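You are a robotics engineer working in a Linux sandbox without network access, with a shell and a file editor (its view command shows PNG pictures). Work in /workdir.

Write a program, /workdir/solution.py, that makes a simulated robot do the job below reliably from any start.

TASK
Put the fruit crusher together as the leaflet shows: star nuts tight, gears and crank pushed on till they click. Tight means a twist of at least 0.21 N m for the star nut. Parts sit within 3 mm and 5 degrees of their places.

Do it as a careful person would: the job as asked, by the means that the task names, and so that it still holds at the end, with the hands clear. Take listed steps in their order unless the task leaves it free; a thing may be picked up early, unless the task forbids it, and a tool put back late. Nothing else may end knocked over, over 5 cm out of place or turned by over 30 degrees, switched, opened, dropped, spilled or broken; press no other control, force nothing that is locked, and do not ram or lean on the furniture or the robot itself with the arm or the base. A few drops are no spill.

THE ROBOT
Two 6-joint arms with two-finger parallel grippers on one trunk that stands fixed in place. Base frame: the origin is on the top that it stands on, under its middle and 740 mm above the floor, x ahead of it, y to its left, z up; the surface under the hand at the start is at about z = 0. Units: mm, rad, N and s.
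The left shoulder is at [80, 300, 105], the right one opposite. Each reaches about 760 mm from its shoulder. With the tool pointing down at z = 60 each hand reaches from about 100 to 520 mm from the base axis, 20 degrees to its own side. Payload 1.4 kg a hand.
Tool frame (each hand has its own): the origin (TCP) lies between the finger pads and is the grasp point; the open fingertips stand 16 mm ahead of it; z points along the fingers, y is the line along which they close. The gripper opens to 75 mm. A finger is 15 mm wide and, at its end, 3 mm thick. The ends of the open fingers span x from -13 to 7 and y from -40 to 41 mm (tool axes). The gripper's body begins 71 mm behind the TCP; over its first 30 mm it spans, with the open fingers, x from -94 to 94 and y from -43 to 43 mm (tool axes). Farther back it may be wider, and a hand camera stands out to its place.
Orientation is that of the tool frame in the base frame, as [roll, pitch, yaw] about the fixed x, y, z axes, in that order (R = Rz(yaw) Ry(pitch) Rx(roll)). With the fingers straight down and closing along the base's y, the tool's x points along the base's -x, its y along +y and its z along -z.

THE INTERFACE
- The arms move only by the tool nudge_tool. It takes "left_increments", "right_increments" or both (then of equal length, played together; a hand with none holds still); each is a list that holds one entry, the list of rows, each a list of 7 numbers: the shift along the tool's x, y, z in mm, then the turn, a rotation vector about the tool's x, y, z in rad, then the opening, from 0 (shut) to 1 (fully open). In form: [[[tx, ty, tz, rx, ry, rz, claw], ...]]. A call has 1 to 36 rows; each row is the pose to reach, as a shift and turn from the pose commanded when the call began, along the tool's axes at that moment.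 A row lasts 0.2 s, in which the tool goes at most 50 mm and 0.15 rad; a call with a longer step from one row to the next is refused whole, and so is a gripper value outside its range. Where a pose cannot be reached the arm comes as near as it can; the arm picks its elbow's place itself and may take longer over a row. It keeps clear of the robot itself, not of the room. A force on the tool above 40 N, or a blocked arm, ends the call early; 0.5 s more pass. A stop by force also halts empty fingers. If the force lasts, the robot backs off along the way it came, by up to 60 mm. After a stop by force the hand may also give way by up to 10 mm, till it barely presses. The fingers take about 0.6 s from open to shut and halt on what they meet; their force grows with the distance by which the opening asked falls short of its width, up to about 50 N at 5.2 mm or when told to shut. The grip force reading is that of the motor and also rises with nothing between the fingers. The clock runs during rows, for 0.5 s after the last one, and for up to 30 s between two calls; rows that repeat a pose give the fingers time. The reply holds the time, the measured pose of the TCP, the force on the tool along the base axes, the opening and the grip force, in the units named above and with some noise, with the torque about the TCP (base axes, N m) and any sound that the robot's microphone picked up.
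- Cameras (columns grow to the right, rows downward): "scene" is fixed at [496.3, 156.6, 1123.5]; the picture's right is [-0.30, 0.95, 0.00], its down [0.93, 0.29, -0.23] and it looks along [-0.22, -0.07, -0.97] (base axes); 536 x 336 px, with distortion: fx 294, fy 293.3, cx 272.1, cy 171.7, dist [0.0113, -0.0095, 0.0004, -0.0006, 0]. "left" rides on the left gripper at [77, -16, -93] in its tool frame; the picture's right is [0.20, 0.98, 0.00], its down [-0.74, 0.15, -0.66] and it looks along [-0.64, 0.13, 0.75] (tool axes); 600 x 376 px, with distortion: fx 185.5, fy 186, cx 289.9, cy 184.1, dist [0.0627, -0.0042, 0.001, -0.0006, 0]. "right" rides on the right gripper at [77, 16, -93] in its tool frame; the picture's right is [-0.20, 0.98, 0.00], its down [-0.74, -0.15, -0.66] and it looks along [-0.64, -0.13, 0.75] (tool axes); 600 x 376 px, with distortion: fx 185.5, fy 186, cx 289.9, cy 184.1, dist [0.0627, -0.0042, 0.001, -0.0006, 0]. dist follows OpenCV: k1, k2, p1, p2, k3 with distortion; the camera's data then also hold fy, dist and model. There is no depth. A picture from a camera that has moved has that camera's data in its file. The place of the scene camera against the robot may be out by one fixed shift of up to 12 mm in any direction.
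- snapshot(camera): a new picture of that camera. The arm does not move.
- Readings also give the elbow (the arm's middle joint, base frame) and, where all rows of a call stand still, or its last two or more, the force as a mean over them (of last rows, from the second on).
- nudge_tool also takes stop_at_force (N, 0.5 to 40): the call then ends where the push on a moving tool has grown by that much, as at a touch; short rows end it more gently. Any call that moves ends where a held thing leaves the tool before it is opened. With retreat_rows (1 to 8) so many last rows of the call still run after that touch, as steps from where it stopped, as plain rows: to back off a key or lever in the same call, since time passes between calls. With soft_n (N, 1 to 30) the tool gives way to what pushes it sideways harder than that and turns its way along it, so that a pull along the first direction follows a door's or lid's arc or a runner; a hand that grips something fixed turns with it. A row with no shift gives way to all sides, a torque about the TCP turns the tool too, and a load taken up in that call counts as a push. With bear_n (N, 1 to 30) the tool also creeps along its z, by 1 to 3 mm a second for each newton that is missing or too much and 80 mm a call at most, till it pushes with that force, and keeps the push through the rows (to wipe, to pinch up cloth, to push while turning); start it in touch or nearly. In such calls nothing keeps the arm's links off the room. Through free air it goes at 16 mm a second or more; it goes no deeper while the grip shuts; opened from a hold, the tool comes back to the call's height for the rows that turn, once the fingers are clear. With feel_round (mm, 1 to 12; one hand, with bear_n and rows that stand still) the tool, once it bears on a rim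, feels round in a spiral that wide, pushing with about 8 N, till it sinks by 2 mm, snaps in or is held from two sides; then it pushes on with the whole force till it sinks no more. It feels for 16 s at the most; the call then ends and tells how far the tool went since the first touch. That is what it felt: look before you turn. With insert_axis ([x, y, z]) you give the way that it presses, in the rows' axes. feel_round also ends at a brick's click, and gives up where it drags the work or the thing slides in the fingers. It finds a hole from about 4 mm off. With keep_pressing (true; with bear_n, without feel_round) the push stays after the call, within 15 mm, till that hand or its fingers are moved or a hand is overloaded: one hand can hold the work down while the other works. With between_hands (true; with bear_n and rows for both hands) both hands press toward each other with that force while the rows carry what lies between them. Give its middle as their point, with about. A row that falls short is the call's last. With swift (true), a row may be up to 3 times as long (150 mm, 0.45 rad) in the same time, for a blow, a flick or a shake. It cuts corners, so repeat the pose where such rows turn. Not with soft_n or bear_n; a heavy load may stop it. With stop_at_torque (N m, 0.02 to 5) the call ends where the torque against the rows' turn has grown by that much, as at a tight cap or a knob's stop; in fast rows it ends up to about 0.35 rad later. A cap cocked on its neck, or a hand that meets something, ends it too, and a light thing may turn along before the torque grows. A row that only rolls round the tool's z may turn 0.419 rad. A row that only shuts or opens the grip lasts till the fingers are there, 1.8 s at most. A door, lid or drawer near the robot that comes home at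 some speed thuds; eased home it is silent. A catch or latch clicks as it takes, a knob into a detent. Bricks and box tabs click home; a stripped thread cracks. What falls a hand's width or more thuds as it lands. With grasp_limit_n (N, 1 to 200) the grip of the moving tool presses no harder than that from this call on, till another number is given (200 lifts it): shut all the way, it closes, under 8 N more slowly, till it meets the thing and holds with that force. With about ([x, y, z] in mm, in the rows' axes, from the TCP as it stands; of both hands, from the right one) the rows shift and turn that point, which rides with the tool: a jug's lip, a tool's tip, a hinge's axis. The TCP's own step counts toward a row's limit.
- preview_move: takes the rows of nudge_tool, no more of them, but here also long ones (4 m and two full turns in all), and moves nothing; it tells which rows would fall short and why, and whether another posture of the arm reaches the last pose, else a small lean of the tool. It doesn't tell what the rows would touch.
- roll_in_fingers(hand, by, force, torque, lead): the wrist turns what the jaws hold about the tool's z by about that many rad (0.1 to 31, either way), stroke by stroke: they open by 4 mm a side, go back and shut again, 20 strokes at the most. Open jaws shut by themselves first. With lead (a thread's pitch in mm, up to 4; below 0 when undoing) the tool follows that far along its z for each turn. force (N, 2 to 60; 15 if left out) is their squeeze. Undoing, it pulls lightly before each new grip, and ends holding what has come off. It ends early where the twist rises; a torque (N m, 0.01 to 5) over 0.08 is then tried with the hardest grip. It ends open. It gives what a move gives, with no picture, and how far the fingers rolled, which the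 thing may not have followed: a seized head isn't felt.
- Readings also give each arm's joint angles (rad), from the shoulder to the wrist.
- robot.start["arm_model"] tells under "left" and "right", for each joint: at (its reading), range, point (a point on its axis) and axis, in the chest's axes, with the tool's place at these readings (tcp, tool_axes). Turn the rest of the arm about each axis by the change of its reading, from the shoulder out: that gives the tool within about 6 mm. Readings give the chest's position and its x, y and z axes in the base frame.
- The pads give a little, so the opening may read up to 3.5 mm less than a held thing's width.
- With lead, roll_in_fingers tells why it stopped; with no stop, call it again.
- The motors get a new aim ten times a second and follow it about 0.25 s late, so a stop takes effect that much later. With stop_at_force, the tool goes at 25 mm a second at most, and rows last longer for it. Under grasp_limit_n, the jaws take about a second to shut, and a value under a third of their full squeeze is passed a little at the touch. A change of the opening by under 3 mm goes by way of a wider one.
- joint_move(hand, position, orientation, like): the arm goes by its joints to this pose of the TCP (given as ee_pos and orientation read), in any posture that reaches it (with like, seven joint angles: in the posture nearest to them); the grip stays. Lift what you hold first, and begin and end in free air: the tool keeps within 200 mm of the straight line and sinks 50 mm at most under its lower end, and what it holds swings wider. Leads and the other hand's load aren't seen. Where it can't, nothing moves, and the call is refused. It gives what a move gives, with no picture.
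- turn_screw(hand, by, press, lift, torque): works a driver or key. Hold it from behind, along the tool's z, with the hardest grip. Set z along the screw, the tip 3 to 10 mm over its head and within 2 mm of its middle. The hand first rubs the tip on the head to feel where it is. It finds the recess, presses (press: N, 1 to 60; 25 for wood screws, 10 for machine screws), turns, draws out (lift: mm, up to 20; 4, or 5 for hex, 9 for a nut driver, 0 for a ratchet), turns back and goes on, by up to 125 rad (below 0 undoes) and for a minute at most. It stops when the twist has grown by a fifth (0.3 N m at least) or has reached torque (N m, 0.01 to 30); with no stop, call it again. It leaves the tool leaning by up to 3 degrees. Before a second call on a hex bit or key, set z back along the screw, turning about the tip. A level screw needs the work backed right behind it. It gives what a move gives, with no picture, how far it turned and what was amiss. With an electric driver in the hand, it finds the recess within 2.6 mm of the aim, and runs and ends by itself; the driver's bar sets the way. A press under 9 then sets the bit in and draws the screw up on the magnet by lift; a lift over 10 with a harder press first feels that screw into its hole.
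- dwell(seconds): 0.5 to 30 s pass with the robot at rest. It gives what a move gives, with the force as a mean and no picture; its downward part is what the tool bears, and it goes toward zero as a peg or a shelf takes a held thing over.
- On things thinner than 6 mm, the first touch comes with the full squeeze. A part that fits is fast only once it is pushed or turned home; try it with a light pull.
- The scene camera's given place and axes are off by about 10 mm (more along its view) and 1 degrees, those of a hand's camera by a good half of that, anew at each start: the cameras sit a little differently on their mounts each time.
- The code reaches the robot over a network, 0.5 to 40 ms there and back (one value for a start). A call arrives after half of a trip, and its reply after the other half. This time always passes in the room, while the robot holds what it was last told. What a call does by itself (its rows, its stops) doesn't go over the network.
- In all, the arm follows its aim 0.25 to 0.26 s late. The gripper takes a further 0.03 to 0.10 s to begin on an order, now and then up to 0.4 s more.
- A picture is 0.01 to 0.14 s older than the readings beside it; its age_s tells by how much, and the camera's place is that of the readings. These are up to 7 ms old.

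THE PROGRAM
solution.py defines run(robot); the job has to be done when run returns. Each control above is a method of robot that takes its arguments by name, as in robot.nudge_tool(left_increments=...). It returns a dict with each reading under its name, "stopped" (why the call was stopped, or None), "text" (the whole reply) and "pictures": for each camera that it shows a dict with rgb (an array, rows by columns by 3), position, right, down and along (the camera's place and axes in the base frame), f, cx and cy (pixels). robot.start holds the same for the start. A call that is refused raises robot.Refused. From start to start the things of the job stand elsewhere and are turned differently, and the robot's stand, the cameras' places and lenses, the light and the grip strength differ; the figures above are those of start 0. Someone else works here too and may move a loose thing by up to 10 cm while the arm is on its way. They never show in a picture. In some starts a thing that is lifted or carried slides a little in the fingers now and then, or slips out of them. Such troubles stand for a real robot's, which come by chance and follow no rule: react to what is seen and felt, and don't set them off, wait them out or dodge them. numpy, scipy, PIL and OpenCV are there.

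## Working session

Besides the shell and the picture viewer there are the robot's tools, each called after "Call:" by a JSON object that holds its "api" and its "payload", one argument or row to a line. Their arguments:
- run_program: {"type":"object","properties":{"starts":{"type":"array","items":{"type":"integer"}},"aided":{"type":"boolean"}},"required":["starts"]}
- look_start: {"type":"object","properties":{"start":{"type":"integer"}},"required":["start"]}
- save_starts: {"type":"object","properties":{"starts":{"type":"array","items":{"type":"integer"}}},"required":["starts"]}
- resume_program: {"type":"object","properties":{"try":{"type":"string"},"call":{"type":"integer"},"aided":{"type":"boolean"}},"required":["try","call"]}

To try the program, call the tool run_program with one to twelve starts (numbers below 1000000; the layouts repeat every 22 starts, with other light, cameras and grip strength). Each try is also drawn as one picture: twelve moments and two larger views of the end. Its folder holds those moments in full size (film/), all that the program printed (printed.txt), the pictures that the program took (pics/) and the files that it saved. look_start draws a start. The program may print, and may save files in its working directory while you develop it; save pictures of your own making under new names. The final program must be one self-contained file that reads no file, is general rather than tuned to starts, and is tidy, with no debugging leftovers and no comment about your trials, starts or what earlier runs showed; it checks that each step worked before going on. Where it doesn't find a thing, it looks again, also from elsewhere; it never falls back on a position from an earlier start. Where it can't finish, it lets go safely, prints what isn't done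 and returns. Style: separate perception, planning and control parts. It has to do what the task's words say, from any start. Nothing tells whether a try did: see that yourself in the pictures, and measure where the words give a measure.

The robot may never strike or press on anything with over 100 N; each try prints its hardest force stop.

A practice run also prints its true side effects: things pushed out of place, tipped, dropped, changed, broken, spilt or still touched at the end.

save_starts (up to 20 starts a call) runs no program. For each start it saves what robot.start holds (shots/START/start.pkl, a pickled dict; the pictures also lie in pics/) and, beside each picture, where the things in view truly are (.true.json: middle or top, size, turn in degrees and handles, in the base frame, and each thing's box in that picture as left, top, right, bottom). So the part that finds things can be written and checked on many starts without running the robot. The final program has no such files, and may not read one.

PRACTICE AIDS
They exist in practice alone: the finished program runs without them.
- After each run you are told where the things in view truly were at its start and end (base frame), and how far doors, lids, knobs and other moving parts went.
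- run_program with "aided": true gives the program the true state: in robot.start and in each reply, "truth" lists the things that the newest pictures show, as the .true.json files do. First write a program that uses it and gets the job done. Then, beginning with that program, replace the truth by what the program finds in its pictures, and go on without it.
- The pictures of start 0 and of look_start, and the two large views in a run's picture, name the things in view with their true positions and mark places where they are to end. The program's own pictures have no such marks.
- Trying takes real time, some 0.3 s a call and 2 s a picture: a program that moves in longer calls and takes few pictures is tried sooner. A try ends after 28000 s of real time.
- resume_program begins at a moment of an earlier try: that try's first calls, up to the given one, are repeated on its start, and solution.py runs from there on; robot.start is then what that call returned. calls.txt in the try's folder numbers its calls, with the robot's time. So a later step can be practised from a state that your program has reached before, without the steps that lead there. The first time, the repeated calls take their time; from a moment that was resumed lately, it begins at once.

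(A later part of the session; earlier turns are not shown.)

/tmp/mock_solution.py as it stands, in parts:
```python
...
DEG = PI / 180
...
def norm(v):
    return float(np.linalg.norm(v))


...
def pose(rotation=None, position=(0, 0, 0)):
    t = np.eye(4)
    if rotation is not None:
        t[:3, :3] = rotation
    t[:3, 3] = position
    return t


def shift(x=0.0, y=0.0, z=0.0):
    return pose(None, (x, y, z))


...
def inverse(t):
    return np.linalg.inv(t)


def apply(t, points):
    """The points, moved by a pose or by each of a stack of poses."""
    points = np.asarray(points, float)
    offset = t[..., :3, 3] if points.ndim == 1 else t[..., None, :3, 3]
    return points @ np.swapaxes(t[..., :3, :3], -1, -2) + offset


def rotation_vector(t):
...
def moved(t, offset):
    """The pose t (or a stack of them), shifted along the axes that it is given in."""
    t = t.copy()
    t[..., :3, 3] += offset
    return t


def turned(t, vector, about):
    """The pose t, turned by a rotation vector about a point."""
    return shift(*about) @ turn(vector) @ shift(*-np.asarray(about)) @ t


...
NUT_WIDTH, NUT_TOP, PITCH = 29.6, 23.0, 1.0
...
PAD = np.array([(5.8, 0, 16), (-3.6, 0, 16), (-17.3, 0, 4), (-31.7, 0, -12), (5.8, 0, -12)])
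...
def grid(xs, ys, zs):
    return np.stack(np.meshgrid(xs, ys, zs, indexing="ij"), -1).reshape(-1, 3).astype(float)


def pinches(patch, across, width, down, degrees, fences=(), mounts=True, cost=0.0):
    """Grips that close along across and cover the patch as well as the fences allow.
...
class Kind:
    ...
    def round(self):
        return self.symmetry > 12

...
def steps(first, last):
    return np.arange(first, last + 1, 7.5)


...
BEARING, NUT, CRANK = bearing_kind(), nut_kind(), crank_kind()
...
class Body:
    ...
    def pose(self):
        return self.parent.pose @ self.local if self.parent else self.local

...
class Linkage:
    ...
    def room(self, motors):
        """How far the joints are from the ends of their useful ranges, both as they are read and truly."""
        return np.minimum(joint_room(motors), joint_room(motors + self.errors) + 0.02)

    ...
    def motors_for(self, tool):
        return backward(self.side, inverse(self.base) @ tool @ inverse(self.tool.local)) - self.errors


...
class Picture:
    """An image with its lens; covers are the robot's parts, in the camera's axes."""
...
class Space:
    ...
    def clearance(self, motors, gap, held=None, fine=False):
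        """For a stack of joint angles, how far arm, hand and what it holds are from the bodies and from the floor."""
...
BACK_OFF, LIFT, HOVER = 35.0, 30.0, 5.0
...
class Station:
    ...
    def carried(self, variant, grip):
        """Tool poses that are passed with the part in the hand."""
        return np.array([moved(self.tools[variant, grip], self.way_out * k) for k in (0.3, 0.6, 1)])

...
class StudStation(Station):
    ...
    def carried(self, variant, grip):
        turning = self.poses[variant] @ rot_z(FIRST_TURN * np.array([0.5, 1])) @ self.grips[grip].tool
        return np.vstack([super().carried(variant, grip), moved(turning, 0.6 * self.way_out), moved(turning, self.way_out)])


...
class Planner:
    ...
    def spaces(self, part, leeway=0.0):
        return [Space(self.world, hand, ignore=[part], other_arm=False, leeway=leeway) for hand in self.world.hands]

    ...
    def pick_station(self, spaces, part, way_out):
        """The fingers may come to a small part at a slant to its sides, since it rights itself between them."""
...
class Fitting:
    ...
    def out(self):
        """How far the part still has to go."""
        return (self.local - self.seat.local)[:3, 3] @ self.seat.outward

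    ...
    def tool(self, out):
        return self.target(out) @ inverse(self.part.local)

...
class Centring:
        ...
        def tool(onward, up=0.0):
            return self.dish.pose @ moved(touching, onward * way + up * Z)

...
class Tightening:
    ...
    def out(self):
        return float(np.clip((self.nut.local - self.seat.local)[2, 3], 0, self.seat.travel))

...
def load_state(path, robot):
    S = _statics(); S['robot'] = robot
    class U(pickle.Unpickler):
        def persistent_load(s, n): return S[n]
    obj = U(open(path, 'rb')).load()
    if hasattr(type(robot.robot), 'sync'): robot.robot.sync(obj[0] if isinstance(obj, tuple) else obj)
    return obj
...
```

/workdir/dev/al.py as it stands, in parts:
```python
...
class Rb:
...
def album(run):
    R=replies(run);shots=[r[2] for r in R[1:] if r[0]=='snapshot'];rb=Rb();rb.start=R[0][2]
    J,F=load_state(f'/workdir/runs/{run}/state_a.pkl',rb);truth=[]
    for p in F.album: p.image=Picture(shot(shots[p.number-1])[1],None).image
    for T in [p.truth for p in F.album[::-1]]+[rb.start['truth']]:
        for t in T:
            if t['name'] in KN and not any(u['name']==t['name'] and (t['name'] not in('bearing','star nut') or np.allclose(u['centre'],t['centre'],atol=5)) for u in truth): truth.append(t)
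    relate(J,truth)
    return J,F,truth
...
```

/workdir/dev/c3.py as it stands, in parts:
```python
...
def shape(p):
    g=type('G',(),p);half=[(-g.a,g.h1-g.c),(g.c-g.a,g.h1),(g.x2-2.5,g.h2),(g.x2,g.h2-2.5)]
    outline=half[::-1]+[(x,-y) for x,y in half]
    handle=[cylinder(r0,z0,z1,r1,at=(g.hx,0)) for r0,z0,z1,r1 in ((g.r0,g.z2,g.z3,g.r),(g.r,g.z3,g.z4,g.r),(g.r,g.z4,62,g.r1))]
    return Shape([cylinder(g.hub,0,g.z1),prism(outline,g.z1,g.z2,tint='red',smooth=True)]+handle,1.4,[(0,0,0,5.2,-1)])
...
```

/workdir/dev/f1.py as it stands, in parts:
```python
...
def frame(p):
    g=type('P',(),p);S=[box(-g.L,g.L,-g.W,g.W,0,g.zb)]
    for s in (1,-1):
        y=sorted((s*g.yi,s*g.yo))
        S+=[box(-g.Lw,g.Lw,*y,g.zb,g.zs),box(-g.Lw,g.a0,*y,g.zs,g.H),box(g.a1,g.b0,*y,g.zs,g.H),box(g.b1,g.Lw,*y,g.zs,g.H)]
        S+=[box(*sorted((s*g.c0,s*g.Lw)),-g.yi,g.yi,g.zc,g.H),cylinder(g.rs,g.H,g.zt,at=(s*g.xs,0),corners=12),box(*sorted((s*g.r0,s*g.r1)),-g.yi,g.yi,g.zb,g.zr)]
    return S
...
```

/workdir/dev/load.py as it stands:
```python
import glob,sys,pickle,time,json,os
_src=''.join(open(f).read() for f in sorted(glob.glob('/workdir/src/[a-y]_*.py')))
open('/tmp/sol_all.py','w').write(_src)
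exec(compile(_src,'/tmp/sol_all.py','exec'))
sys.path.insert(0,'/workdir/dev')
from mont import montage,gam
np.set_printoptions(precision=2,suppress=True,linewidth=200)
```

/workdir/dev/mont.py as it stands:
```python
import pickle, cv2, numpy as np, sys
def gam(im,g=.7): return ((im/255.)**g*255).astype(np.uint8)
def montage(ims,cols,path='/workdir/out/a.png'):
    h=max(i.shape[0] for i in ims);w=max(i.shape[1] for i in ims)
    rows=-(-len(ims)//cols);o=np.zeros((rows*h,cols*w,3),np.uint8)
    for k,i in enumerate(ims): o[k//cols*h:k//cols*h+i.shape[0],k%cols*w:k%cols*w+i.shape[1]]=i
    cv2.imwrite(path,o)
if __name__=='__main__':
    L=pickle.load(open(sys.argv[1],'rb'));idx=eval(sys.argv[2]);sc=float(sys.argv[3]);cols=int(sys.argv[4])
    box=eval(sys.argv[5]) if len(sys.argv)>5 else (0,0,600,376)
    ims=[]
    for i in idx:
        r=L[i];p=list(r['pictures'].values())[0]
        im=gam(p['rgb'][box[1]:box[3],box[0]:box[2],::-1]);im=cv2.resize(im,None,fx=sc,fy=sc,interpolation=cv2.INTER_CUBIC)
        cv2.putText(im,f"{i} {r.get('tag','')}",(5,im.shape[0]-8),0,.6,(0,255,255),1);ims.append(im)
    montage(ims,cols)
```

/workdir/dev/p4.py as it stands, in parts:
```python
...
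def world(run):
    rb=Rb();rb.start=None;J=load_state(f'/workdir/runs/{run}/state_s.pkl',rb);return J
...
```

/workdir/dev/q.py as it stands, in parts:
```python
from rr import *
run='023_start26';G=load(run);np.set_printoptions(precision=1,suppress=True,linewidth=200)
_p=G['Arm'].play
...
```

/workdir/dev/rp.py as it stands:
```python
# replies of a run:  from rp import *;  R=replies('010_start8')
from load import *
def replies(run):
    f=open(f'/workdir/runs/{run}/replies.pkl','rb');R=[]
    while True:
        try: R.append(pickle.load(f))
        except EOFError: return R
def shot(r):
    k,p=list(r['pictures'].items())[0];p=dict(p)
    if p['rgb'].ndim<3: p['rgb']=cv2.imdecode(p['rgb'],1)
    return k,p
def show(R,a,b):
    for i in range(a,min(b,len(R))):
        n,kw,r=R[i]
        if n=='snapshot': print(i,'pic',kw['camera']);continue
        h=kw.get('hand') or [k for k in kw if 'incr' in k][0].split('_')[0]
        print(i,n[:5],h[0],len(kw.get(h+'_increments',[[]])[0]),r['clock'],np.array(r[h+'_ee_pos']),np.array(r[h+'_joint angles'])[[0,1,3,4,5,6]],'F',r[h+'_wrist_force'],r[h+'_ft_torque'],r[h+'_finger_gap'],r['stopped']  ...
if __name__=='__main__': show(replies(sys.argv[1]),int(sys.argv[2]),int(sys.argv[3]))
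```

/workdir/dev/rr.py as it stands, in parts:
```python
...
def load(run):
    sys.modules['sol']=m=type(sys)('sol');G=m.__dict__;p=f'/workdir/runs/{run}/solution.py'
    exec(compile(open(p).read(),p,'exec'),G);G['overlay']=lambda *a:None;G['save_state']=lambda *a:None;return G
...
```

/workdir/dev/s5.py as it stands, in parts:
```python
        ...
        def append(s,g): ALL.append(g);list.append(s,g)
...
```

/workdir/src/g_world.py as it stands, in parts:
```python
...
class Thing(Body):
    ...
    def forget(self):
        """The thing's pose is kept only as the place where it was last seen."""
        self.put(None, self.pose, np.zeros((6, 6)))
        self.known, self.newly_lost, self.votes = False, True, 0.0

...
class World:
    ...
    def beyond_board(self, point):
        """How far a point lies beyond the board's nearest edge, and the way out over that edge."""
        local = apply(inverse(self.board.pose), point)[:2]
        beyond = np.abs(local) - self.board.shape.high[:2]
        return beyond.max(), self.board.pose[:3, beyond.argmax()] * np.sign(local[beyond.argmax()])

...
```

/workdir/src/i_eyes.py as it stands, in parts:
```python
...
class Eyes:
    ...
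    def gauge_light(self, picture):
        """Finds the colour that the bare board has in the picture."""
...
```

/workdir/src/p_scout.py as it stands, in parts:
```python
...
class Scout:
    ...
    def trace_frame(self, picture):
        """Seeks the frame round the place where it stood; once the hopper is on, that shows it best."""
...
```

```bash
cd /workdir/dev; export OMP_NUM_THREADS=1 OPENBLAS_NUM_THREADS=1; grep -n "FORGET\|DONE" ../runs/023_start26/log.txt | cut -c1-200; cat > tf.py <<'E'
from al import *
run='023_start26';R=replies(run);rb=Rb();rb.start=R[0][2]
sc=[r[2] for r in R[1:] if r[0]=='snapshot' and r[1]['camera']=='scene' and r[2].get('clock',2000)>0]
print(len(sc))
for seed,dx,dy,da in ((0,0,0,0),(1,0,0,0),(2,20,-20,5),(3,-25,10,-10),(4,0,40,0)):
    J=load_state(f'/workdir/runs/{run}/state_9n.pkl',rb);W=J.world;E=J.eyes if hasattr(J,'eyes') else J.handler.eyes;E.rng=np.random.default_rng(seed)
    r=sc[3];p=Picture(shot(r)[1],E.scene_camera);p.covers=[];E.gauge_light(p)
    old=W.frame.pose.copy();W.frame.local=turned(moved(old,np.array([dx,dy,0.])),da*DEG*Z,old[:3,3]);W.frame.forget();t=time.time();J.scout.trace_frame(p)
    print(W.frame.known,old[:3,3],W.frame.pose[:3,3],(rotation_vector(W.frame.pose@inverse(old))/DEG),[(t['centre'],t['yaw']) for t in r['truth'] if 'frame' in t['name']],[(t['centre'],t['yaw']) for t in rb.start['truth'] if 'frame' in t['name']],round(time.time()-t,1))
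E
python tf.py; for s in 18 14 9 0 16; do echo "--- $s"; grep -v "held\|lies\|NUDGE" /tmp/mk_$s.txt; grep -c "lies" /tmp/mk_$s.txt; done
```

```text
134: 344.4 DONE 0 pulp dish [-0.1  1.7 -0.6  0.  -0.4 -0.2] (array([ 0.,  2., 26.]), 90.0, 0) [([290.0, -40.0], 90.0)]
161: 391.5 DONE 1 bearing [-0.9 -0.5  0.4  0.4  1.  -0.3] (array([22., 56., 87.]), 90.0, 0) [([290.0, -40.0], 90.0)]
188: 438.4 DONE 2 bearing [-0.9 -1.  -0.3  0.2  0.5 -0.1] (array([-22.,  56.,  87.]), -90.0, 0) [([290.0, -40.0], 90.0)]
224: 521.4 DONE 3 bearing [-1.5 -0.3  0.1  0.5  2.   0. ] (array([ 22., -56.,  87.]), 90.0, 0) [([290.0, -40.0], 90.0)]
266: 603.7 DONE 4 bearing [ 0.8  1.3 -0.2 -0.5 -1.1  0.4] (array([-22., -56.,  87.]), 91.0, 0) [([290.0, -40.0], 90.0)]
301: 666.4 DONE 5 white roller [ 0.1 -0.4  1.9 -0.7  0.   0. ] (array([22., 20., 83.]), 0.0, 90) [([290.0, -40.0], 90.0)]
338: 737.5 DONE 6 black roller [ 0.3 -1.2  0.  -0.7 -0.1  0. ] (array([-22.,  10.,  83.]), 0.0, 90) [([290.0, -40.0], 90.0)]
364: 780.2 DONE 7 hopper [-0.4  0.9  1.6 -0.2  0.1  0.3] (array([  1.,   0., 139.]), -90.0, 0) [([290.0, -40.0], 90.0)]
579:1110.1 DONE 8 star nut [-1.2 -2.  -0.7  0.2 -2.5  0. ] (array([-95.,   1., 119.]), 12.0, 0) [([290.0, -40.0], 90.0)]
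808:1373.7 FORGET frame [283.5 -59.2  70.9] recover
21
True [294.1 -42.7  12.9] [274.5 -31.4  12.9] [  0.2  -0.  -17.7] [([269.0, -30.0, 70.0], 72.0)] [([290.0, -40.0, 70.0], 90.0)] 3.6
True [294.1 -42.7  12.9] [274.5 -31.4  12.9] [  0.2  -0.  -17.7] [([269.0, -30.0, 70.0], 72.0)] [([290.0, -40.0, 70.0], 90.0)] 3.7
True [294.1 -42.7  12.9] [274.6 -31.5  12.9] [  0.2  -0.  -17.7] [([269.0, -30.0, 70.0], 72.0)] [([290.0, -40.0, 70.0], 90.0)] 4.3
True [294.1 -42.7  12.9] [274.6 -31.5  12.9] [  0.1  -0.  -17.8] [([269.0, -30.0, 70.0], 72.0)] [([290.0, -40.0, 70.0], 90.0)] 4.3
True [294.1 -42.7  12.9] [274.6 -31.6  12.9] [  0.1  -0.  -17.8] [([269.0, -30.0, 70.0], 72.0)] [([290.0, -40.0, 70.0], 90.0)] 3.9
--- 18
0
--- 14
The fruit crusher is put together.
clock 900 cpu 70 {'calls': 456, 'pics': 114}
15
--- 9
--- 0
0
--- 16grep: /tmp/mk_9.txt: No such file or directory
grep: /tmp/mk_9.txt: No such file or directory
grep: /tmp/mk_16.txt: No such file or directory
grep: /tmp/mk_16.txt: No such file or directory
```

```bash
cd /workdir/dev; sleep 100; for s in 18 0 9 16; do echo "--- $s"; grep -v "held\|lies\|NUDGE" /tmp/mk_$s.txt; grep -c "lies" /tmp/mk_$s.txt; done; tail -5 /tmp/mock18/log.txt | cut -c1-200; grep "==\|SETB" /tmp/mock18/log.txt | tail -32 | tr -s ' ' | cut -c1-170
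```

```text
--- 18
the star nut cannot be taken as it seems to lie
the star nut cannot be taken as it seems to lie
The fruit crusher is put together.
clock 1008 cpu 241 {'calls': 524, 'pics': 143}
18 551.6 !! SETBACK the star nut cannot be taken as it seems to lie advance:3309 > advance:3126 > choose:3302 > choose:3115 Missing the star nut cannot be taken as it seems to lie
18 645.3 !! SETBACK the star nut cannot be taken as it seems to lie advance:3309 > advance:3126 > choose:3302 > choose:3115 Missing the star nut cannot be taken as it seems to lie
16
--- 0
The fruit crusher is put together.
clock 968 cpu 94 {'calls': 455, 'pics': 109}
14
--- 9
The fruit crusher is put together.
clock 887 cpu 43 {'calls': 431, 'pics': 109}
14
--- 16
0
 996.7    p143l frame e0.80 t0.80 sh0.80 len200 d [ 0. -0. -0.] [0. 0. 0.] near+0.00 
 996.7    p143l hopper e0.80 t0.80 sh0.80 len200 d [0. 0. 0.] [0. 0. 0.] near+0.00 
 996.7    p143l crank e0.80 t0.80 sh0.80 len200 d [-0.  0.  0.] [-0.  0. -0.] near+0.00 
 996.7 DONE 12 crank [-0.  0.  0. -0. -0.  0.] (array([189., 247.,  26.]), 110.0, 14) [([290.0, 110.0], 90.0)]
 996.7 STATE 12 call 522
 107.1 == bearing left lies [ 418. -151. 29.] grip [ 0. -0.5 -0.9] [ 0. 4.3 21. ] final [307.7 166.2 102. ] [ 0.5 -0. -0.9] 7.3 cpu10
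 119.4 == bearing left held [ 418.3 -151. 59.1] grip [-0. -0.5 -0.9] [-0. 4.3 20.9] final [307.7 166.1 101.9] [ 0.5 -0. -0.9] 4.8 cpu11
 141.5 == bearing left lies [513. -57. 17.] grip [ 0. -0.6 -0.8] [ 0. 3.8 21.9] final [264.2 166.2 102.9] [ 0.6 -0. -0.8] 5.7 cpu15
 158.2 == bearing left held [513.1 -57.1 46.5] grip [ 0. -0.6 -0.8] [-0. 3.8 21.8] final [264.2 166.1 102.8] [ 0.6 -0. -0.8] 4.8 cpu16
 179.1 == bearing right lies [ 479. -138. 29.] grip [ 0. 0.4 -0.9] [ 0. -6.8 21.7] final [305.2 53.9 102.7] [ 0.4 -0. -0.9] 5.6 cpu17
 195.4 == bearing right held [ 478.9 -138.1 58.4] grip [ 0. 0.4 -0.9] [ 0. -6.5 21.8] final [305.5 53.8 102.8] [ 0.4 -0. -0.9] 4.6 cpu18
 213.1 == bearing right lies [ 520. -111. 17.] grip [ 0. -0.4 -0.9] [ 0. 6.8 21.7] final [261.2 53.9 102.7] [ 0.4 -0. -0.9] 5.5 cpu18
 226.5 == bearing right held [ 519.9 -111.1 46.3] grip [-0. -0.4 -0.9] [ 0. 7. 21.5] final [261. 53.9 102.5] [ 0.4 -0. -0.9] 4.7 cpu19
 244.2 == white roller left lies [214. 309. 32.] grip [ 0. -1. 0.] [0. 6. 5.] final [311. 115. 100.5] [ 0.2 0. -1. ] 3.9 cpu19
 258.4 == white roller left held [213.9 309. 61.7] grip [ 0. -1. -0.] [0. 6. 5.] final [311. 115. 100.5] [ 0.2 -0. -1. ] 4.1 cpu20
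 276.5 == black roller left lies [299. 300. 32.] grip [ 0. -1. -0.3] [ 0. 10.1 7.8] final [262.9 117.8 112.4] [ 0.5 -0.3 -0.8] 8.3 cpu23
 288.9 == black roller left held [298.9 300. 61.6] grip [ 0. -1. -0.3] [ 0. 10.1 7.8] final [262.9 117.8 112.4] [ 0.5 -0.3 -0.8] 6.9 cpu23
 307.8 == hopper right lies [ 262. -238. 46.] grip [-0.3 -0.3 -0.9] [ 5.2 64.9 61.6] final [284.8 45.1 177.9] [ 0.3 0.3 -0.9] 3.8 cpu24
 323.4 == hopper right held [ 261.9 -238. 75.6] grip [-0.3 -0.3 -0.9] [ 5.2 64.9 61.6] final [284.8 45.1 177.9] [ 0.3 0.3 -0.9] 4.1 cpu24
 340.5 == star nut left lies [ 98. 441. 12.] grip [ 0. -0.5 0.9] [0. 3.9 4.7] rest [202.4 446.8 35.3] [-0.3 0.5 -0.8] 16.1 cpu36
 356.8 == star nut left held [ 97.9 440.8 41.7] grip [-0. -0.5 0.9] [0. 4. 4.6] rest [202.4 446.7 35.5] [-0.3 0.5 -0.8] 15.0 cpu41
 367.4 == star nut left lies [200. 451. 26.2] grip [ 0. -0.8 -0.6] [ 0. 6.4 17.4] rest [202.6 446.4 31.8] [-0.3 0.6 -0.7] 8.4 cpu50
 379.6 == star nut left held [200. 450.8 55.8] grip [-0. -0.8 -0.6] [ 0. 6.6 17.5] rest [202.8 446.2 32. ] [-0.3 0.6 -0.7] 8.8 cpu51
 390.4 == star nut left lies [200. 451. 23.5] grip [ 0. 0.4 -0.9] [ 0. 1.8 23.7] final [196.8 110. 142. ] [ 0.4 -0. -0.9] 3.3 cpu60
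 401.7 == star nut left held [199.9 450.6 53.1] grip [-0. 0.4 -0.9] [ 0. 1.6 23.6] final [196.6 110. 141.9] [ 0.4 -0. -0.9] 4.2 cpu60
 551.6 !! SETBACK the star nut cannot be taken as it seems to lie advance:3309 > advance:3126 > choose:3302 > choose:3115 Missing the star nut cannot be taken as it seems
 645.3 !! SETBACK the star nut cannot be taken as it seems to lie advance:3309 > advance:3126 > choose:3302 > choose:3115 Missing the star nut cannot be taken as it seems
 655.7 == star nut left lies [382.7 208.2 25.2] grip [ 0. 0.7 -0.7] [ 0. -6.4 19.6] rest [254.5 390.1 31.6] [ 0.6 -0.4 -0.7] 9.2 cpu228
 662.6 == star nut left held [382.5 208.2 54.7] grip [ 0. 0.7 -0.7] [-0. -6.4 19.6] rest [254.5 390.1 31.6] [ 0.6 -0.4 -0.7] 9.4 cpu231
 678.7 == star nut left lies [260. 386.9 23.5] grip [ 0. -0.3 -1. ] [ 0. 5.2 21.3] final [380. 111.3 139.6] [ 0.2 -0.1 -1. ] 4.5 cpu234
 687.8 == star nut left held [260.1 386.5 53.1] grip [-0. -0.3 -1. ] [-0. 5.2 21.3] final [380. 111.3 139.6] [ 0.2 -0.1 -1. ] 4.5 cpu234
 851.1 == white gear left lies [445. 196. 22.] grip [ 0. 0.4 -0.9] [ 0. -3.7 26.5] final [311.1 204.5 98.1] [ 0.1 -0.9 -0.4] 7.1 cpu237
 860.6 == white gear left held [444.7 195.9 51.4] grip [ 0. 0.4 -0.9] [ 0. -3.4 26.5] final [311.1 204.5 97.9] [ 0.1 -0.9 -0.4] 6.3 cpu237
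 894.5 == black gear left lies [462. 51. 22.] grip [ 0. 0.4 -0.9] [ 0. -3.7 26.5] final [268. 204.5 98.3] [ 0. -0.9 -0.4] 7.0 cpu238
 918.1 == black gear left held [461.9 51. 51.4] grip [ 0. 0.4 -0.9] [ 0. -3.7 26.4] final [268. 204.4 98.3] [ 0. -0.9 -0.4] 6.2 cpu240
 951.4 == crank left lies [479. 357. 38.] grip [ 0.4 0. -0.9] [-6.3 0. 23. ] final [310.4 221. 100.7] [ 0.1 -0.9 -0.4] 6.5 cpu241
 968.5 == crank left held [479. 357. 67.4] grip [ 0.4 0. -0.9] [-6.4 0. 23.4] final [310.3 221.4 100.8] [ 0.1 -0.9 -0.4] 6.4 cpu241
```

```bash
cd /workdir/dev; export OMP_NUM_THREADS=1 OPENBLAS_NUM_THREADS=1; ls /tmp/mock18; grep -n "def nut_kind" -A32 ../src/d_kinds.py; sed -n 1,100p ../src/k_space.py
```

```text
log.txt
replies.pkl
state_0.pkl
state_1.pkl
state_10.pkl
state_11.pkl
state_12.pkl
state_2.pkl
state_3.pkl
state_4.pkl
state_5.pkl
state_6.pkl
state_7.pkl
state_8.pkl
state_8n.pkl
state_9.pkl
state_9n.pkl
163:def nut_kind():
164-    knob = grid(0, (-2, 2), (13, 16, 19, 22))
165-    grips = (pinches(knob, X, NUT_WIDTH, -Z, steps(-45, 45), [(Z, 4)])
166-             + pinches(knob, X, NUT_WIDTH, -Z, range(-45, 46, 15), [(Z, 14.5)])
167-             + pinches(knob, X, NUT_WIDTH, -Z, steps(-90, -30), [(Z, 2.5), (Y, -11)], mounts=False)
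168-             + pinches(knob, X, NUT_WIDTH, -Z, steps(-150, -90), [(-Z, -20.5), (Y, -11)], mounts=False))
169-    return Kind("star nut", nut_shape(), "black", 6, (np.eye(4), rot_x(92 * DEG), rot_x(69 * DEG), rot_x(PI)),
170-                grips, 0.3, 20 * DEG)
171-
172-
173-def gear_kind(tint):
174-    grips = pinches(grid(0, (-2, 2), (11, 13, 15, 17, 19)), X, 22, -Z, steps(0, 60), [(Z, 9.3)])
175-    return Kind(tint + " gear", gear_shape(tint), tint, 24, (np.eye(4), rot_x(PI)), grips, 0.2)
176-
177-
178-def crank_kind():
179-    grips = pinches(grid((-5, 0, 2), 0, (11, 14, 17, 20)), Y, 21.6, -Z, steps(-75, 0), [(Z, 5.5)])
180-    for sign in SIGNS:
181-        grips += pinches(grid(57.6, (-2, 2), (36, 42, 48, 54)), X, 18.4, -Z, sign * steps(30, 90),
182-                         [(Z, 26), (-sign * Y, -7.3)], mounts=False)
183-    return Kind("crank", crank_shape(), "red", 1, (rot_y(14 * DEG), np.eye(4), rot_x(PI / 2), rot_x(-PI / 2)),
184-                grips, 0.5, 14 * DEG)
185-
186-
187-BOARD = Kind("board", board_shape())
188-FRAME = Kind("frame", frame_shape(), "green", 2)
189-DISH = Kind("pulp dish", dish_shape(), "white", 2, weight=0.8, bulk=dish_bulk(),
190-            grips=wall_pinches(np.array([63.7, 0, 36]), X, 4.5 * DEG, 9, (-15, 0, 15)))
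191-HOPPER = Kind("hopper", hopper_shape(), "grey", 2, weight=2.5, bulk=hopper_bulk(),
192-              grips=wall_pinches(np.array([55, 0, 68]), X, 16.9 * DEG, 19, (0,))
193-              + wall_pinches(np.array([0, 67, 68]), Y, 18.6 * DEG, 19, (0,)))
194-BEARING, NUT, CRANK = bearing_kind(), nut_kind(), crank_kind()
195-WHITE_ROLLER, BLACK_ROLLER = roller_kind("white", LONG_END), roller_kind("black", SHORT_END)
# ======================================================================
# Planning I: clearance and routes through free air
# ======================================================================

class Setback(Exception):
    """A step did not go as planned; the message says what was seen or felt."""


class NoWay(Setback):
    """An arm cannot get where it should through free air."""


FAR = 30.0
HAND_HULL = np.vstack([PALM.corners, grid((-76, 6), (-48, 48), -60.7), PAD + 20 * Y, PAD - 20 * Y])


@functools.cache
def hand_skin(shape, fine):
    """Points on a part of the hand; the fine ones lie close along its edges."""
    if not fine:
        return shape.skin(20)
    return np.vstack([shape.skin(20), shape.edges.points[::1 + (shape in FINGERS)]])


class Space:
    """What a hand has to keep clear of. Things that are not known may stand anywhere up to the floor.

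    leeway is by how much the hand may seem to graze things where it takes or leaves a part.
    """

    def __init__(self, world, hand, ignore=(), other_arm=True, floor=0.0, leeway=0.0):
        self.world, self.hand, self.floor, self.leeway, self.bodies = world, hand, floor, leeway, []
        self.on_board = inverse(world.board.pose)
        self.add((thing.kind.bulk or thing.shape, thing.pose) for thing in world.things
                 if thing.known and thing not in ignore and thing.parent is not hand.tool and thing is not world.board)
        self.other_arm = world.other(hand).bodies() if other_arm else []
        self.add([(STAND, np.eye(4)), (BLOCK, world.board.pose)] + self.other_arm)

    def add(self, bodies):
        self.bodies += [(shape, inverse(placed), apply(placed, shape.corners)) for shape, placed in bodies]

    def height(self, points):
        """How far points are from the board, the table and the floor."""
        beside = (np.abs(apply(self.on_board, points)[..., :2]) - self.world.board.shape.high[:2]).max(-1)
        return np.minimum(points[..., 2] - self.floor, np.maximum(beside, points[..., 2] - BOARD_TOP))

    def distances(self, points, far=FAR):
        """From each point to the nearest body, as far as far."""
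        flat = points.reshape(-1, 3)
        result, low, high = np.full(len(flat), far), flat.min(0) - far, flat.max(0) + far
        for shape, back, corners in self.bodies:
            if (corners.max(0) > low).all() and (corners.min(0) < high).all():
                local = apply(back, flat)
                near = np.flatnonzero(((local > shape.low - far) & (local < shape.high + far)).all(1))
                if len(near):
                    result[near] = np.minimum(result[near], shape.outside_by(local[near]))
        return result.reshape(points.shape[:-1])

    def poking(self, tools, parts):
        """For a stack of tool poses, how far the bodies' corners are from the parts of the hand."""
        corners, nearest = np.vstack([corners for _, _, corners in self.bodies]), np.full(len(tools), FAR)
        corners = corners[np.linalg.norm(corners - tools[:, None, :3, 3], axis=2).min(0) < 190]
        for shape, placed in parts:
            local = apply(inverse(tools @ placed), corners)
            near = ((local > shape.low - 10) & (local < shape.high + 10)).all(2)
            if near.any():
                np.minimum.at(nearest, np.nonzero(near)[0], shape.outside_by(local[near]))
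        return nearest

    def clearance(self, motors, gap, held=None, fine=False):
        """For a stack of joint angles, how far arm, hand and what it holds are from the bodies and from the floor."""
        hand = self.hand
        parts = hand.fingers(np.eye(4), gap) + [(PALM, np.eye(4)), (hand.camera_shape, np.eye(4))]
        skin = [apply(placed, hand_skin(shape, fine)) for shape, placed in parts]
        skin += [apply(held.local, held.shape.skin(15))] if held else []
        links = hand.links_at(motors)
        tools = links[5] @ shift(*TOOL_OUT) @ hand.tool.local
        points = apply(tools, np.vstack(skin))
        balls = np.stack([apply(links[link], middle) for link, middle in LINK_BALLS], 1)
        nearest = np.minimum(self.distances(points), LINK_SHAPES[1].outside_by(
            apply(inverse(links[1]), points).reshape(-1, 3)).reshape(points.shape[:-1])).min(1)
        nearest = np.minimum(nearest, self.distances(balls, FAR + LINK_RADIUS).min(1) - LINK_RADIUS)
        nearest = np.minimum(nearest, self.poking(tools, parts))
        return nearest, np.minimum(self.height(points).min(1), self.height(balls).min(1) - LINK_RADIUS)

    def free(self, motors, gap, held=None, fine=False):
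        return np.minimum(*self.clearance(motors, gap, held, fine))

    def stops_between(self, ends):
        """Joint angles that a route may pass: first a few likely ones, then many that are chosen by chance."""
        hand, rng, likely = self.hand, np.random.default_rng(1), []
        for end in ends:
            tool = hand.tool_at(end)
            likely += [hand.motors_for(moved(tool @ shift(z=-back), up * Z)) for back in (0, 40) for up in (30, 70, 130)]
            likely += [hand.motors_for(moved(tool, 40 * heading(k * PI / 2) + 80 * Z)) for k in range(4)]
            likely += [end - angle * np.eye(6)[1] for angle in (0.15, 0.35, 0.6)]
        middle = ends.mean(0) * [1, 0, 0, 0, 0, 1] + [0, -0.1, 1.3, 1.2, PI / 2, 0]
        scatter = np.linspace(0, 1, 56)[:, None] * rng.normal(0, [0.6, 0.3, 0.3, 0.3, 0.4, 0.6], (3, 56, 6))
        by_chance = np.vstack(np.array([middle, *ends])[:, None] + scatter)
        return [stops[hand.room(stops) > -0.02] for stops in (np.vstack([likely, by_chance[:56:4]]), by_chance)]
```

```bash
cd /workdir/dev; export OMP_NUM_THREADS=1 OPENBLAS_NUM_THREADS=1; cat > p10.py <<'E'
from al import *
rb=Rb();rb.start=None
J=load_state(sys.argv[1],rb);W=J.world;seat=J.seats[int(sys.argv[2])]
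print('frame',W.frame.pose[:3,3])
for p in J.parts:
    if p.kind is seat.kind and p not in [s.part for s in J.seats]:
        print(p.middle,'z',p.pose[:3,2],'x',p.pose[:3,0],[(t.kind.name,t.middle) for t in W.things if t is not p and norm(t.middle-p.middle)<110])
        sp=J.planner.spaces(p,0);st=J.planner.pick_station(sp,p,LIFT*Z);out=[]
        for a,v,g in np.argwhere(np.isfinite(st.costs)):
            h=sp[a].hand;tool=st.tools[v,g];w=p.kind.grips[g].width
            b=h.motors_for(np.array([moved(tool@shift(z=-back),up*Z) for back,up in((0,0),(12,0),(BACK_OFF,0),(BACK_OFF,25))]))
            c=h.motors_for(st.carried(v,g))
            if not h.room(np.vstack([b[:3],c])).min()>.03: continue
            be,ab=map(np.min,sp[a].clearance(b,w+8,fine=True));cc=sp[a].clearance(c,w,fine=True)[0].min()
            out.append((min(be,ab,cc),be,ab,cc,h.name,v,g,tool[:3,2],tool[:3,0],p.kind.grips[g].mounts,st.costs[a,v,g]))
        out.sort(key=lambda o:-o[0]);print(len(out))
        for o in out[:14]: print(*[round(x,1) if isinstance(x,float) else x for x in o])
E
python p10.py /tmp/mock18/state_8.pkl 9; python - <<'E'
import json,glob
for f in glob.glob('/workdir/shots/18/pics/*scene*.true.json')+glob.glob('/workdir/shots/18/*scene*.true.json'):
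    d=json.load(open(f)); T=d if isinstance(d,list) else d.get('things',d)
    for t in T:
        if 'nut' in t['name'] or 'gear' in t['name']: print(t['name'],t['centre'],t['yaw'],t['tilt'])
E
```

```text
frame [290. 110.  12.]
[507. 514.  14.] z [ 0.4 -0.9  0.4] x [0.9 0.5 0.2] []
27
-1.6 16.5 -1.6 19.5 left 0 49 [ 0.2 -0.  -1. ] [ 0.4 -0.9  0.1] False 0.2
-3.1 26.6 -3.1 30.0 left 0 34 [-0.2  0.6 -0.8] [ 0.5 -0.6 -0.6] True 0.9
-3.1 26.6 -3.1 30.0 left 3 31 [-0.2  0.6 -0.8] [ 0.5 -0.6 -0.6] True 0.9
-3.2 22.1 -3.2 27.7 left 0 26 [-0.   0.4 -0.9] [-0.5  0.8  0.4] True 0.3
-3.2 22.1 -3.2 27.7 left 3 39 [-0.   0.4 -0.9] [-0.5  0.8  0.4] True 0.3
-3.5 15.9 -3.5 18.9 left 0 50 [ 0.1  0.1 -1. ] [ 0.5 -0.9 -0. ] False 0.2
-3.7 18.7 -3.7 20.8 left 7 49 [ 0.4  0.1 -0.9] [ 0.4 -0.9  0.1] False 1.9
-3.9 2.1 -3.9 5.9 left 4 38 [ 0.1  0.9 -0.5] [-1.   0.2  0.1] True 0.8
-3.9 2.1 -3.9 5.9 left 1 27 [ 0.1  0.9 -0.5] [-1.   0.2  0.1] True 0.8
-4.0 14.8 -4.0 17.7 left 7 27 [-0.1  0.7 -0.7] [-0.6  0.6  0.6] True 2.0
-4.0 14.8 -4.0 17.7 left 14 38 [-0.1  0.7 -0.7] [-0.6  0.6  0.6] True 2.0
-4.2 14.5 -4.2 19.4 left 7 26 [ 0.1  0.5 -0.9] [-0.6  0.7  0.4] True 1.9
-4.2 14.5 -4.2 19.4 left 14 39 [ 0.1  0.5 -0.9] [-0.6  0.7  0.4] True 1.9
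-4.4 19.8 -4.4 22.1 left 7 50 [ 0.3  0.2 -0.9] [ 0.5 -0.9 -0. ] False 1.9
white gear [445.0, 196.0, 22.0] -168.0 0
black gear [462.0, 51.0, 22.0] -23.0 0
star nut [507.0, 514.0, 14.0] 24.0 69
star nut [98.0, 441.0, 12.0] 49.0 180
```

```bash
cd /workdir/dev; sed -n 1,162p ../src/d_kinds.py
```

```text
# ======================================================================
# The kinds of parts: how each may lie, and how it may be held
# ======================================================================

PAD = np.array([(5.8, 0, 16), (-3.6, 0, 16), (-17.3, 0, 4), (-31.7, 0, -12), (5.8, 0, -12)])
PAD_MIDDLE = np.array([-4, 0, 5])


@dataclass(eq=False)
class Grip:
    """The tool's pose in a part's axes; only some grips are fit for mounting the part.

    leeway is by how much the hand may seem to graze things with it.
    """
    tool: np.ndarray
    width: float
    cost: float
    mounts: bool
    leeway: float = 0.0


def grid(xs, ys, zs):
    return np.stack(np.meshgrid(xs, ys, zs, indexing="ij"), -1).reshape(-1, 3).astype(float)


def pinches(patch, across, width, down, degrees, fences=(), mounts=True, cost=0.0):
    """Grips that close along across and cover the patch as well as the fences allow.

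    The fingers come along down, turned about across by each of the degrees. A fence (n, d) keeps them at n.p >= d.
    """
    middle, offsets = patch.mean(0), grid(np.arange(-18, 6), 0, np.arange(-6, 19))
    grips = []
    for sign, angle in itertools.product(SIGNS, degrees):
        axes = turn(unit(across) * angle * DEG) @ axes_pose(down, np.cross(sign * np.asarray(across), down))
        x, _, z = np.moveaxis((patch - middle) @ axes[:3, :3] + offsets[:, None], -1, 0)
        inside = np.min([5.8 - x, 16 - z, 0.66 * (x + 3.6) + 0.75 * (16 - z), z + 12], axis=0)
        misses = 1 - np.clip(inside / 2.5, 0, 1).mean(1) + 0.004 * np.linalg.norm(offsets - PAD_MIDDLE, axis=1)
        corners = middle + (PAD - offsets[:, None]) @ axes[:3, :3].T
        for normal, least in fences:
            misses[(corners @ normal).min(1) < least] = 9
        best = misses.argmin()
        if misses[best] < 0.7:
            grips.append(Grip(moved(axes, middle) @ shift(*-offsets[best]), width, cost + 4 * misses[best], mounts))
    return grips


def wall_pinches(rim, outward, slope, depth, places):
    """Grips on a thin wall that leans outward by slope, at places along its rim."""
    along, down = np.cross(Z, outward), -unit(Z + math.tan(slope) * outward)
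    patch = rim + grid((-6, 0, 6), np.linspace(2, depth, 4), 0)[:, :2] @ np.array([along, down])
    return [grip for place in places
            for grip in pinches(patch + place * along, np.cross(down, along), 2.5, down, range(-30, 31, 15),
                                [(-down, -down @ rim - depth - 5)], cost=abs(place) / 60)]


@dataclass(eq=False)
class Kind:
    """What is known of a thing beforehand. The first of its rests is the one that it is put down in.

    bulk is a hollow thing's shape with the hollow filled.
    """
    name: str
    shape: Shape
    tint: str = None
    symmetry: int = 1
    rests: tuple = (np.eye(4),)
    grips: list = ()
    weight: float = 0.3
    teeter: float = 0.0
    drive_end: Shape = None
    bulk: Shape = None

    @property
    def small(self):
        return self.shape.radius < 60

    @property
    def height(self):
        """How high the thing may stand."""
        return max(np.ptp(apply(rest, self.shape.corners)[:, 2]) for rest in self.rests)

    @property
    def patch_area(self):
        """The least and the most of the ground that the thing's tint may cover in a picture."""
        x, y, z = np.sort(self.shape.high - self.shape.low)
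        return (0.1 if self.tint in ("grey", "red") else 0.2) * y * z, 3.5 * (x + y) * z

    @property
    def patch_offset(self):
        """How far that patch's middle may lie from the thing's."""
        return max((0.8 if self.tint == "grey" else 0.45) * self.shape.radius, 9)

    @property
    def round(self):
        return self.symmetry > 12

    @property
    def symmetries(self):
        return rot_z(np.arange(self.symmetry) * 2 * PI / self.symmetry)

    def angle_between(self, a, b):
        """By how much two poses of the thing are turned against each other, but for its symmetry."""
        return math.acos(min((np.trace(a[:3, :3].T @ (b @ self.symmetries)[:, :3, :3], axis1=1, axis2=2).max() - 1) / 2, 1))

    def standing(self, rotation, x, y, z):
        """The pose with this rotation in which the thing's middle is over x, y and its foot at z."""
        middle, foot = apply(rotation, self.shape.middle), apply(rotation, self.shape.corners)[:, 2].min()
        return moved(rotation, (x - middle[0], y - middle[1], z - foot))

    def leans(self, rest):
        """A rotation that the thing rests in and those from which it falls back into it, each with its cost."""
        tilts = [share * self.teeter * axis for share in (0.5, -0.5, 1, -1) for axis in (X, Y) if self.teeter]
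        return np.array([rest] + [turn(tilt) @ rest for tilt in tilts]), 5 * np.array([0] + [norm(tilt) for tilt in tilts])

    def nearest_rest(self, placed):
        """The number of the rest that a pose comes nearest to, and the direction in the thing that is then up."""
        ups = np.array([(rest @ self.symmetries)[:, 2, :3] for rest in self.rests])
        rest, symmetry = np.unravel_index((ups @ placed[2, :3]).argmax(), ups.shape[:2])
        return rest, ups[rest, symmetry]

    def at_rest(self, placed, z):
        """The pose in which the thing comes to rest when it is let go on a level surface."""
        rotation = turn(turn_onto(placed[:3, :3] @ self.nearest_rest(placed)[1], Z)) @ pose(placed[:3, :3])
        return self.standing(rotation, *apply(placed, self.shape.middle)[:2], z)


def steps(first, last):
    return np.arange(first, last + 1, 7.5)


def bearing_kind():
    def faces(*heights):
        return grid(0, (-8, 8), heights), X, 17.2, -Z

    def flanges(*heights):
        return grid((-7.5, 7.5), 0, heights), Y, 26.2, -Z

    grips = (pinches(*faces(16, 21, 26, 31), steps(-45, 45), [(Z, 4)])
             + pinches(*faces(8, 14, 20, 26), steps(-90, -30), [(Z, 3), (Y, -10.5)], cost=0.3)
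             + pinches(*faces(8, 14, 20, 26), range(-135, -90, 15), [(Y, -10.5)], False)
             + pinches(*faces(26, 29, 32), range(-45, 46, 15), [(Z, 22)], False, 1.0)
             + pinches(*flanges(14, 20, 26, 32), steps(-30, 30), [(Z, 5)], False)
             + pinches(*flanges(8, 14, 20, 26), steps(30, 90), [(Z, 3), (X, -6.3)], False)
             + pinches(*flanges(8, 14, 20, 26), range(105, 136, 15), [(X, -6.3)], False)
             + pinches(*flanges(26, 29, 32), range(-45, 46, 15), [(Z, 22)], False, 1.0)
             + pinches(*flanges(26, 29, 32), range(30, 91, 15), [(Z, 19), (X, -6.3)], False, 1.0)
             + pinches(grid(7.5, 0, (8, 14, 20, 26)), Y, 26.2, -Z, range(45, 136, 15), [(X, -1)], False, 3.0)
             + pinches(grid(0, (7, 11), (8, 14, 20, 26)), X, 17.2, -Z, range(-135, -44, 15), [(Y, -1)], False, 3.0))
    for sign in SIGNS:
        grips += pinches(grid((-1, 3, 7), (8 * sign, 12 * sign), 17), Z, 34, -X, range(-30, 31, 15), [(X, -5)], False, 1.5)
    return Kind("bearing", bearing_shape(), "brass", 2, (np.eye(4), rot_y(PI / 2), rot_x(PI / 2), rot_x(PI)),
                grips, 0.6, 14 * DEG)


def roller_kind(tint, end):
    grips = [grip for depth in (2.5, 5.5)
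             for grip in pinches(grid(0, (-depth, depth), (-2, 3, 8)), X, 39.6, -Y, range(-45, 46, 15),
                                 [(Y, -depth - 5)], cost=1.5 / depth)]
    return Kind(tint + " roller", roller_shape(tint, end), tint, 36, (rot_x(PI / 2),), grips, 2.0,
                drive_end=drive_end_shape(end))
```

```bash
cd /workdir/dev; export OMP_NUM_THREADS=1 OPENBLAS_NUM_THREADS=1; python - <<'E'
from load import *
for r in NUT.rests: 
    up=r[2,:3];print(up,(NUT.shape.corners@up).min())
print(len(NUT.grips))
from al import *
rb=Rb();rb.start=None
J=load_state('/tmp/mock18/state_8.pkl',rb)
for p in J.parts:
    if p.kind is NUT: print(p.middle,apply(p.pose,p.shape.corners)[:,2].min(),J.world.beyond_board(p.middle))
E
```

```text
[0. 0. 1.] 0.0
[ 0.    1.   -0.03] -14.616837514953815
[0.   0.93 0.36] -9.069943200454183
[ 0.  0. -1.] -23.0
67
[507. 514.  14.] 0.20355527580847266 (np.float64(12.0), array([1., 0., 0.]))
[195.  110.  129.8] 118.30000000000001 (np.float64(-30.0), array([-1., -0., -0.]))
```

```bash
cd /workdir/dev; export OMP_NUM_THREADS=1 OPENBLAS_NUM_THREADS=1; python - <<'E'
from load import *
knob = grid(0, (-2, 2), (13, 16, 19, 22));up=NUT.rests[2][2,:3]
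for a in steps(-120,-30):
    o=[]
    for f in ([(Z,2.5),(Y,-11)],[(Z,2.5),(Y,-11),(up,-6.3)],[(Y,-11),(up,-6.3)]):
        G=pinches(knob,X,NUT_WIDTH,-Z,[a],f,mounts=False)
        o.append(' '.join(f"{g.cost:.1f}/{(apply(g.tool,PAD)@up).min()+9.07:.1f}" for g in G))
    print(a,' | '.join(o))
E
```

```text
-120.0 0.4/5.2 | 0.4/5.2 | 0.1/4.2 0.0/4.5
-112.5 0.1/4.2 | 0.1/4.2 | 0.1/4.2 0.0/6.9
-105.0 0.0/3.5 | 0.0/3.5 | 0.0/3.5 0.0/6.7
-97.5 0.0/2.8 | 0.0/2.8 | 0.0/2.8 0.0/5.9
-90.0 0.0/1.6 | 0.0/2.9 | 0.0/2.9 0.0/5.2
-82.5 0.0/2.4 | 0.0/3.3 | 0.0/3.3 0.0/5.2
-75.0 0.0/3.4 2.8/10.1 | 0.0/3.4 2.8/10.1 | 0.0/3.4 0.0/6.2
-67.5 0.0/4.4 1.7/9.0 | 0.0/4.4 1.7/9.0 | 0.0/4.4 0.1/7.1
-60.0 0.0/4.5 0.5/7.1 | 0.0/4.5 0.5/7.1 | 0.0/4.5 0.1/6.2
-52.5 0.0/4.9 0.2/5.7 | 0.0/4.9 0.2/5.7 | 0.0/4.9 0.2/5.7
-45.0 0.0/5.5 0.1/5.3 | 0.0/5.5 0.1/5.3 | 0.0/5.5 0.1/5.3
-37.5 0.0/7.5 0.1/4.1 | 0.0/7.5 0.1/4.1 | 0.0/6.7 0.1/4.1
-30.0 1.1/11.9 0.1/3.3 | 1.1/11.9 0.1/3.3 | 0.2/9.1 0.1/3.3
```

```bash
cd /workdir/runs; ls -d *_start18 *_start40 2>/dev/null; for d in $(ls -d *_start18); do echo $d; grep "== star\|took\|SETB\|DONE 9\|DONE 8" $d/log.txt | grep -A1 "star" | tr -s ' ' | cut -c1-190 | tail -22; tail -3 $d/printed.txt; done; grep -n "def nut_shape" -A14 ../src/c_models.py; grep -n "NUT_WIDTH" ../src/c_models.py ../src/b_solids.py | head -3
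```

```text
018_start18
019_start18
020_start18
022_start18
018_start18
clock 478 cpu 83 {'calls': 176, 'pics': 69}
019_start18
clock 96 cpu 15 {'calls': 47, 'pics': 22}
020_start18
survey 276s pics 38 cpu 100 unknown ['white gear']
clock 276 cpu 99 {'calls': 88, 'pics': 38}
022_start18
 534.8 == star nut left lies [511.5 511.1 13.3] grip [ 0. -1. -0.1] [ 0. 5.5 14.2] rest [343.2 512.2 31.3] [-0.1 0.2 -1. ] 9.9 cpu127
 558.6 took gap 28.2 inhand [ 0.6 -0.4 0.5 2.1 -0.9 -3.6] (array([507., 515., 46.]), 22.0, 67)
 558.6 == star nut left held [513. 512.4 44.3] grip [ 0.1 -1. -0.1] [-0.7 6.4 13.5] rest [344.3 511.8 31.9] [-0.2 0.2 -1. ] 10.3 cpu132
 576.2 == star nut left lies [342.8 508.5 24.8] grip [ 0. -0.5 -0.9] [ 0. 5.6 21.2] final [192.1 109.3 139.7] [ 0.5 -0.1 -0.9] 4.7 cpu137
 593.2 took gap 28.1 inhand [ 0. -1.5 0.1 -1.4 0.2 -0.9] (array([ 53., 399., 44.]), 137.0, 62)
 593.2 == star nut left held [344.9 507.5 55.4] grip [ 0. -0.5 -0.9] [-0.2 6.5 21.3] final [190.9 109.9 139.8] [ 0.5 -0.1 -0.9] 4.7 cpu137
 741.9 DONE 8 star nut [ 0. 1. 0.2 -1.8 1. -0. ] (array([-95., 0., 119.]), -2.0, 0) [([290.0, 110.0], 90.0)]
 741.9 == star nut left lies [ 99.5 440.3 11.3] grip [ 0. -0.6 0.8] [0. 4.1 5.5] rest [205.4 445.3 33.2] [-0.3 0.6 -0.8] 15.9 cpu147
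 764.7 took gap 28.1 inhand [-0.1 0.5 1.2 -0.3 0.3 0.1] (array([-188., 331., 30.]), 49.0, 180)
 764.7 == star nut left held [103.7 440.6 42.2] grip [-0. -0.6 0.8] [0.1 3.6 4.4] rest [206. 444.1 32.9] [-0.3 0.6 -0.8] 14.6 cpu154
 783.3 == star nut left lies [203.3 450.4 26.4] grip [ 0. -0.8 -0.6] [ 0. 6.4 17.4] rest [205. 445. 31.8] [-0.3 0.6 -0.7] 9.3 cpu156
 799.5 took gap 28.2 inhand [-0.6 -0. -0.6 0.4 2.2 -1.2] (array([-81., 343., 45.]), 34.0, 94)
 799.5 == star nut left held [210.3 452. 56.8] grip [ 0. -0.8 -0.6] [-0.3 6.5 17.9] rest [204.7 445.4 32.4] [-0.4 0.6 -0.7] 9.9 cpu158
 812.1 == star nut left lies [201.1 447.3 23.4] grip [ 0. -0.3 -1. ] [ 0. 5.2 21.3] final [381. 111.2 140. ] [ 0.3 -0.1 -1. ] 4.4 cpu160
 822.5 took gap 28.3 inhand [ 0.1 -0.8 -0.2 -1.1 0. 2.8] (array([-88., 337., 42.]), 23.0, 0)
 822.5 == star nut left held [201.1 448.7 52.7] grip [-0. -0.2 -1. ] [ 0.2 5.6 21.6] final [380.4 111.1 140.3] [ 0.2 -0.1 -1. ] 4.2 cpu160
1007.8 DONE 9 star nut [ 0.1 -0.2 -0.8 0.4 1.7 -0. ] (array([ 95., 0., 119.]), -106.0, 0) [([290.0, 110.0], 90.0)]
1022.0 took gap 20.3 inhand [ 0.3 -0.4 -0.9 -1. -0. -0. ] (array([157., 84., 41.]), -168.0, 0)
survey 144s pics 22 cpu 75 unknown []
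The fruit crusher is put together.
clock 1210 cpu 171 {'calls': 587, 'pics': 133}
86:def nut_shape():
87-    """The origin lies at the mouth of the thread; a lobe points along x."""
88-    lobes = [cylinder(5.5, 10.7, 23, at=9.5 * heading(k * PI / 3)[:2], corners=12, tint="black") for k in range(6)]
89-    return Shape([cylinder(9.2, 0, 10.7, tint="brass"), cylinder(13.3, 10.7, 23, corners=12, tint="black")] + lobes,
90-                 1.2, [(0, 0, 0, 3.3, -1)])
91-
92-
93-def gear_shape(tint):
94-    """The origin lies at the mouth of the bore on the flat side; z points to the hub."""
95-    return Shape([cylinder(21.8, 0, 8, corners=24, tint=tint, crispness=0.5), cylinder(11, 8, 20, tint=tint)],
96-                 1.3, [(0, 0, 20, 5.2, 1), (0, 0, 0, 5.2, -1)])
97-
98-
99-def crank_shape():
100-    """The origin lies at the mouth of the bore; x points along the arm, z along the handle."""
../src/c_models.py:9:NUT_WIDTH, NUT_TOP, PITCH = 29.6, 23.0, 1.0
```

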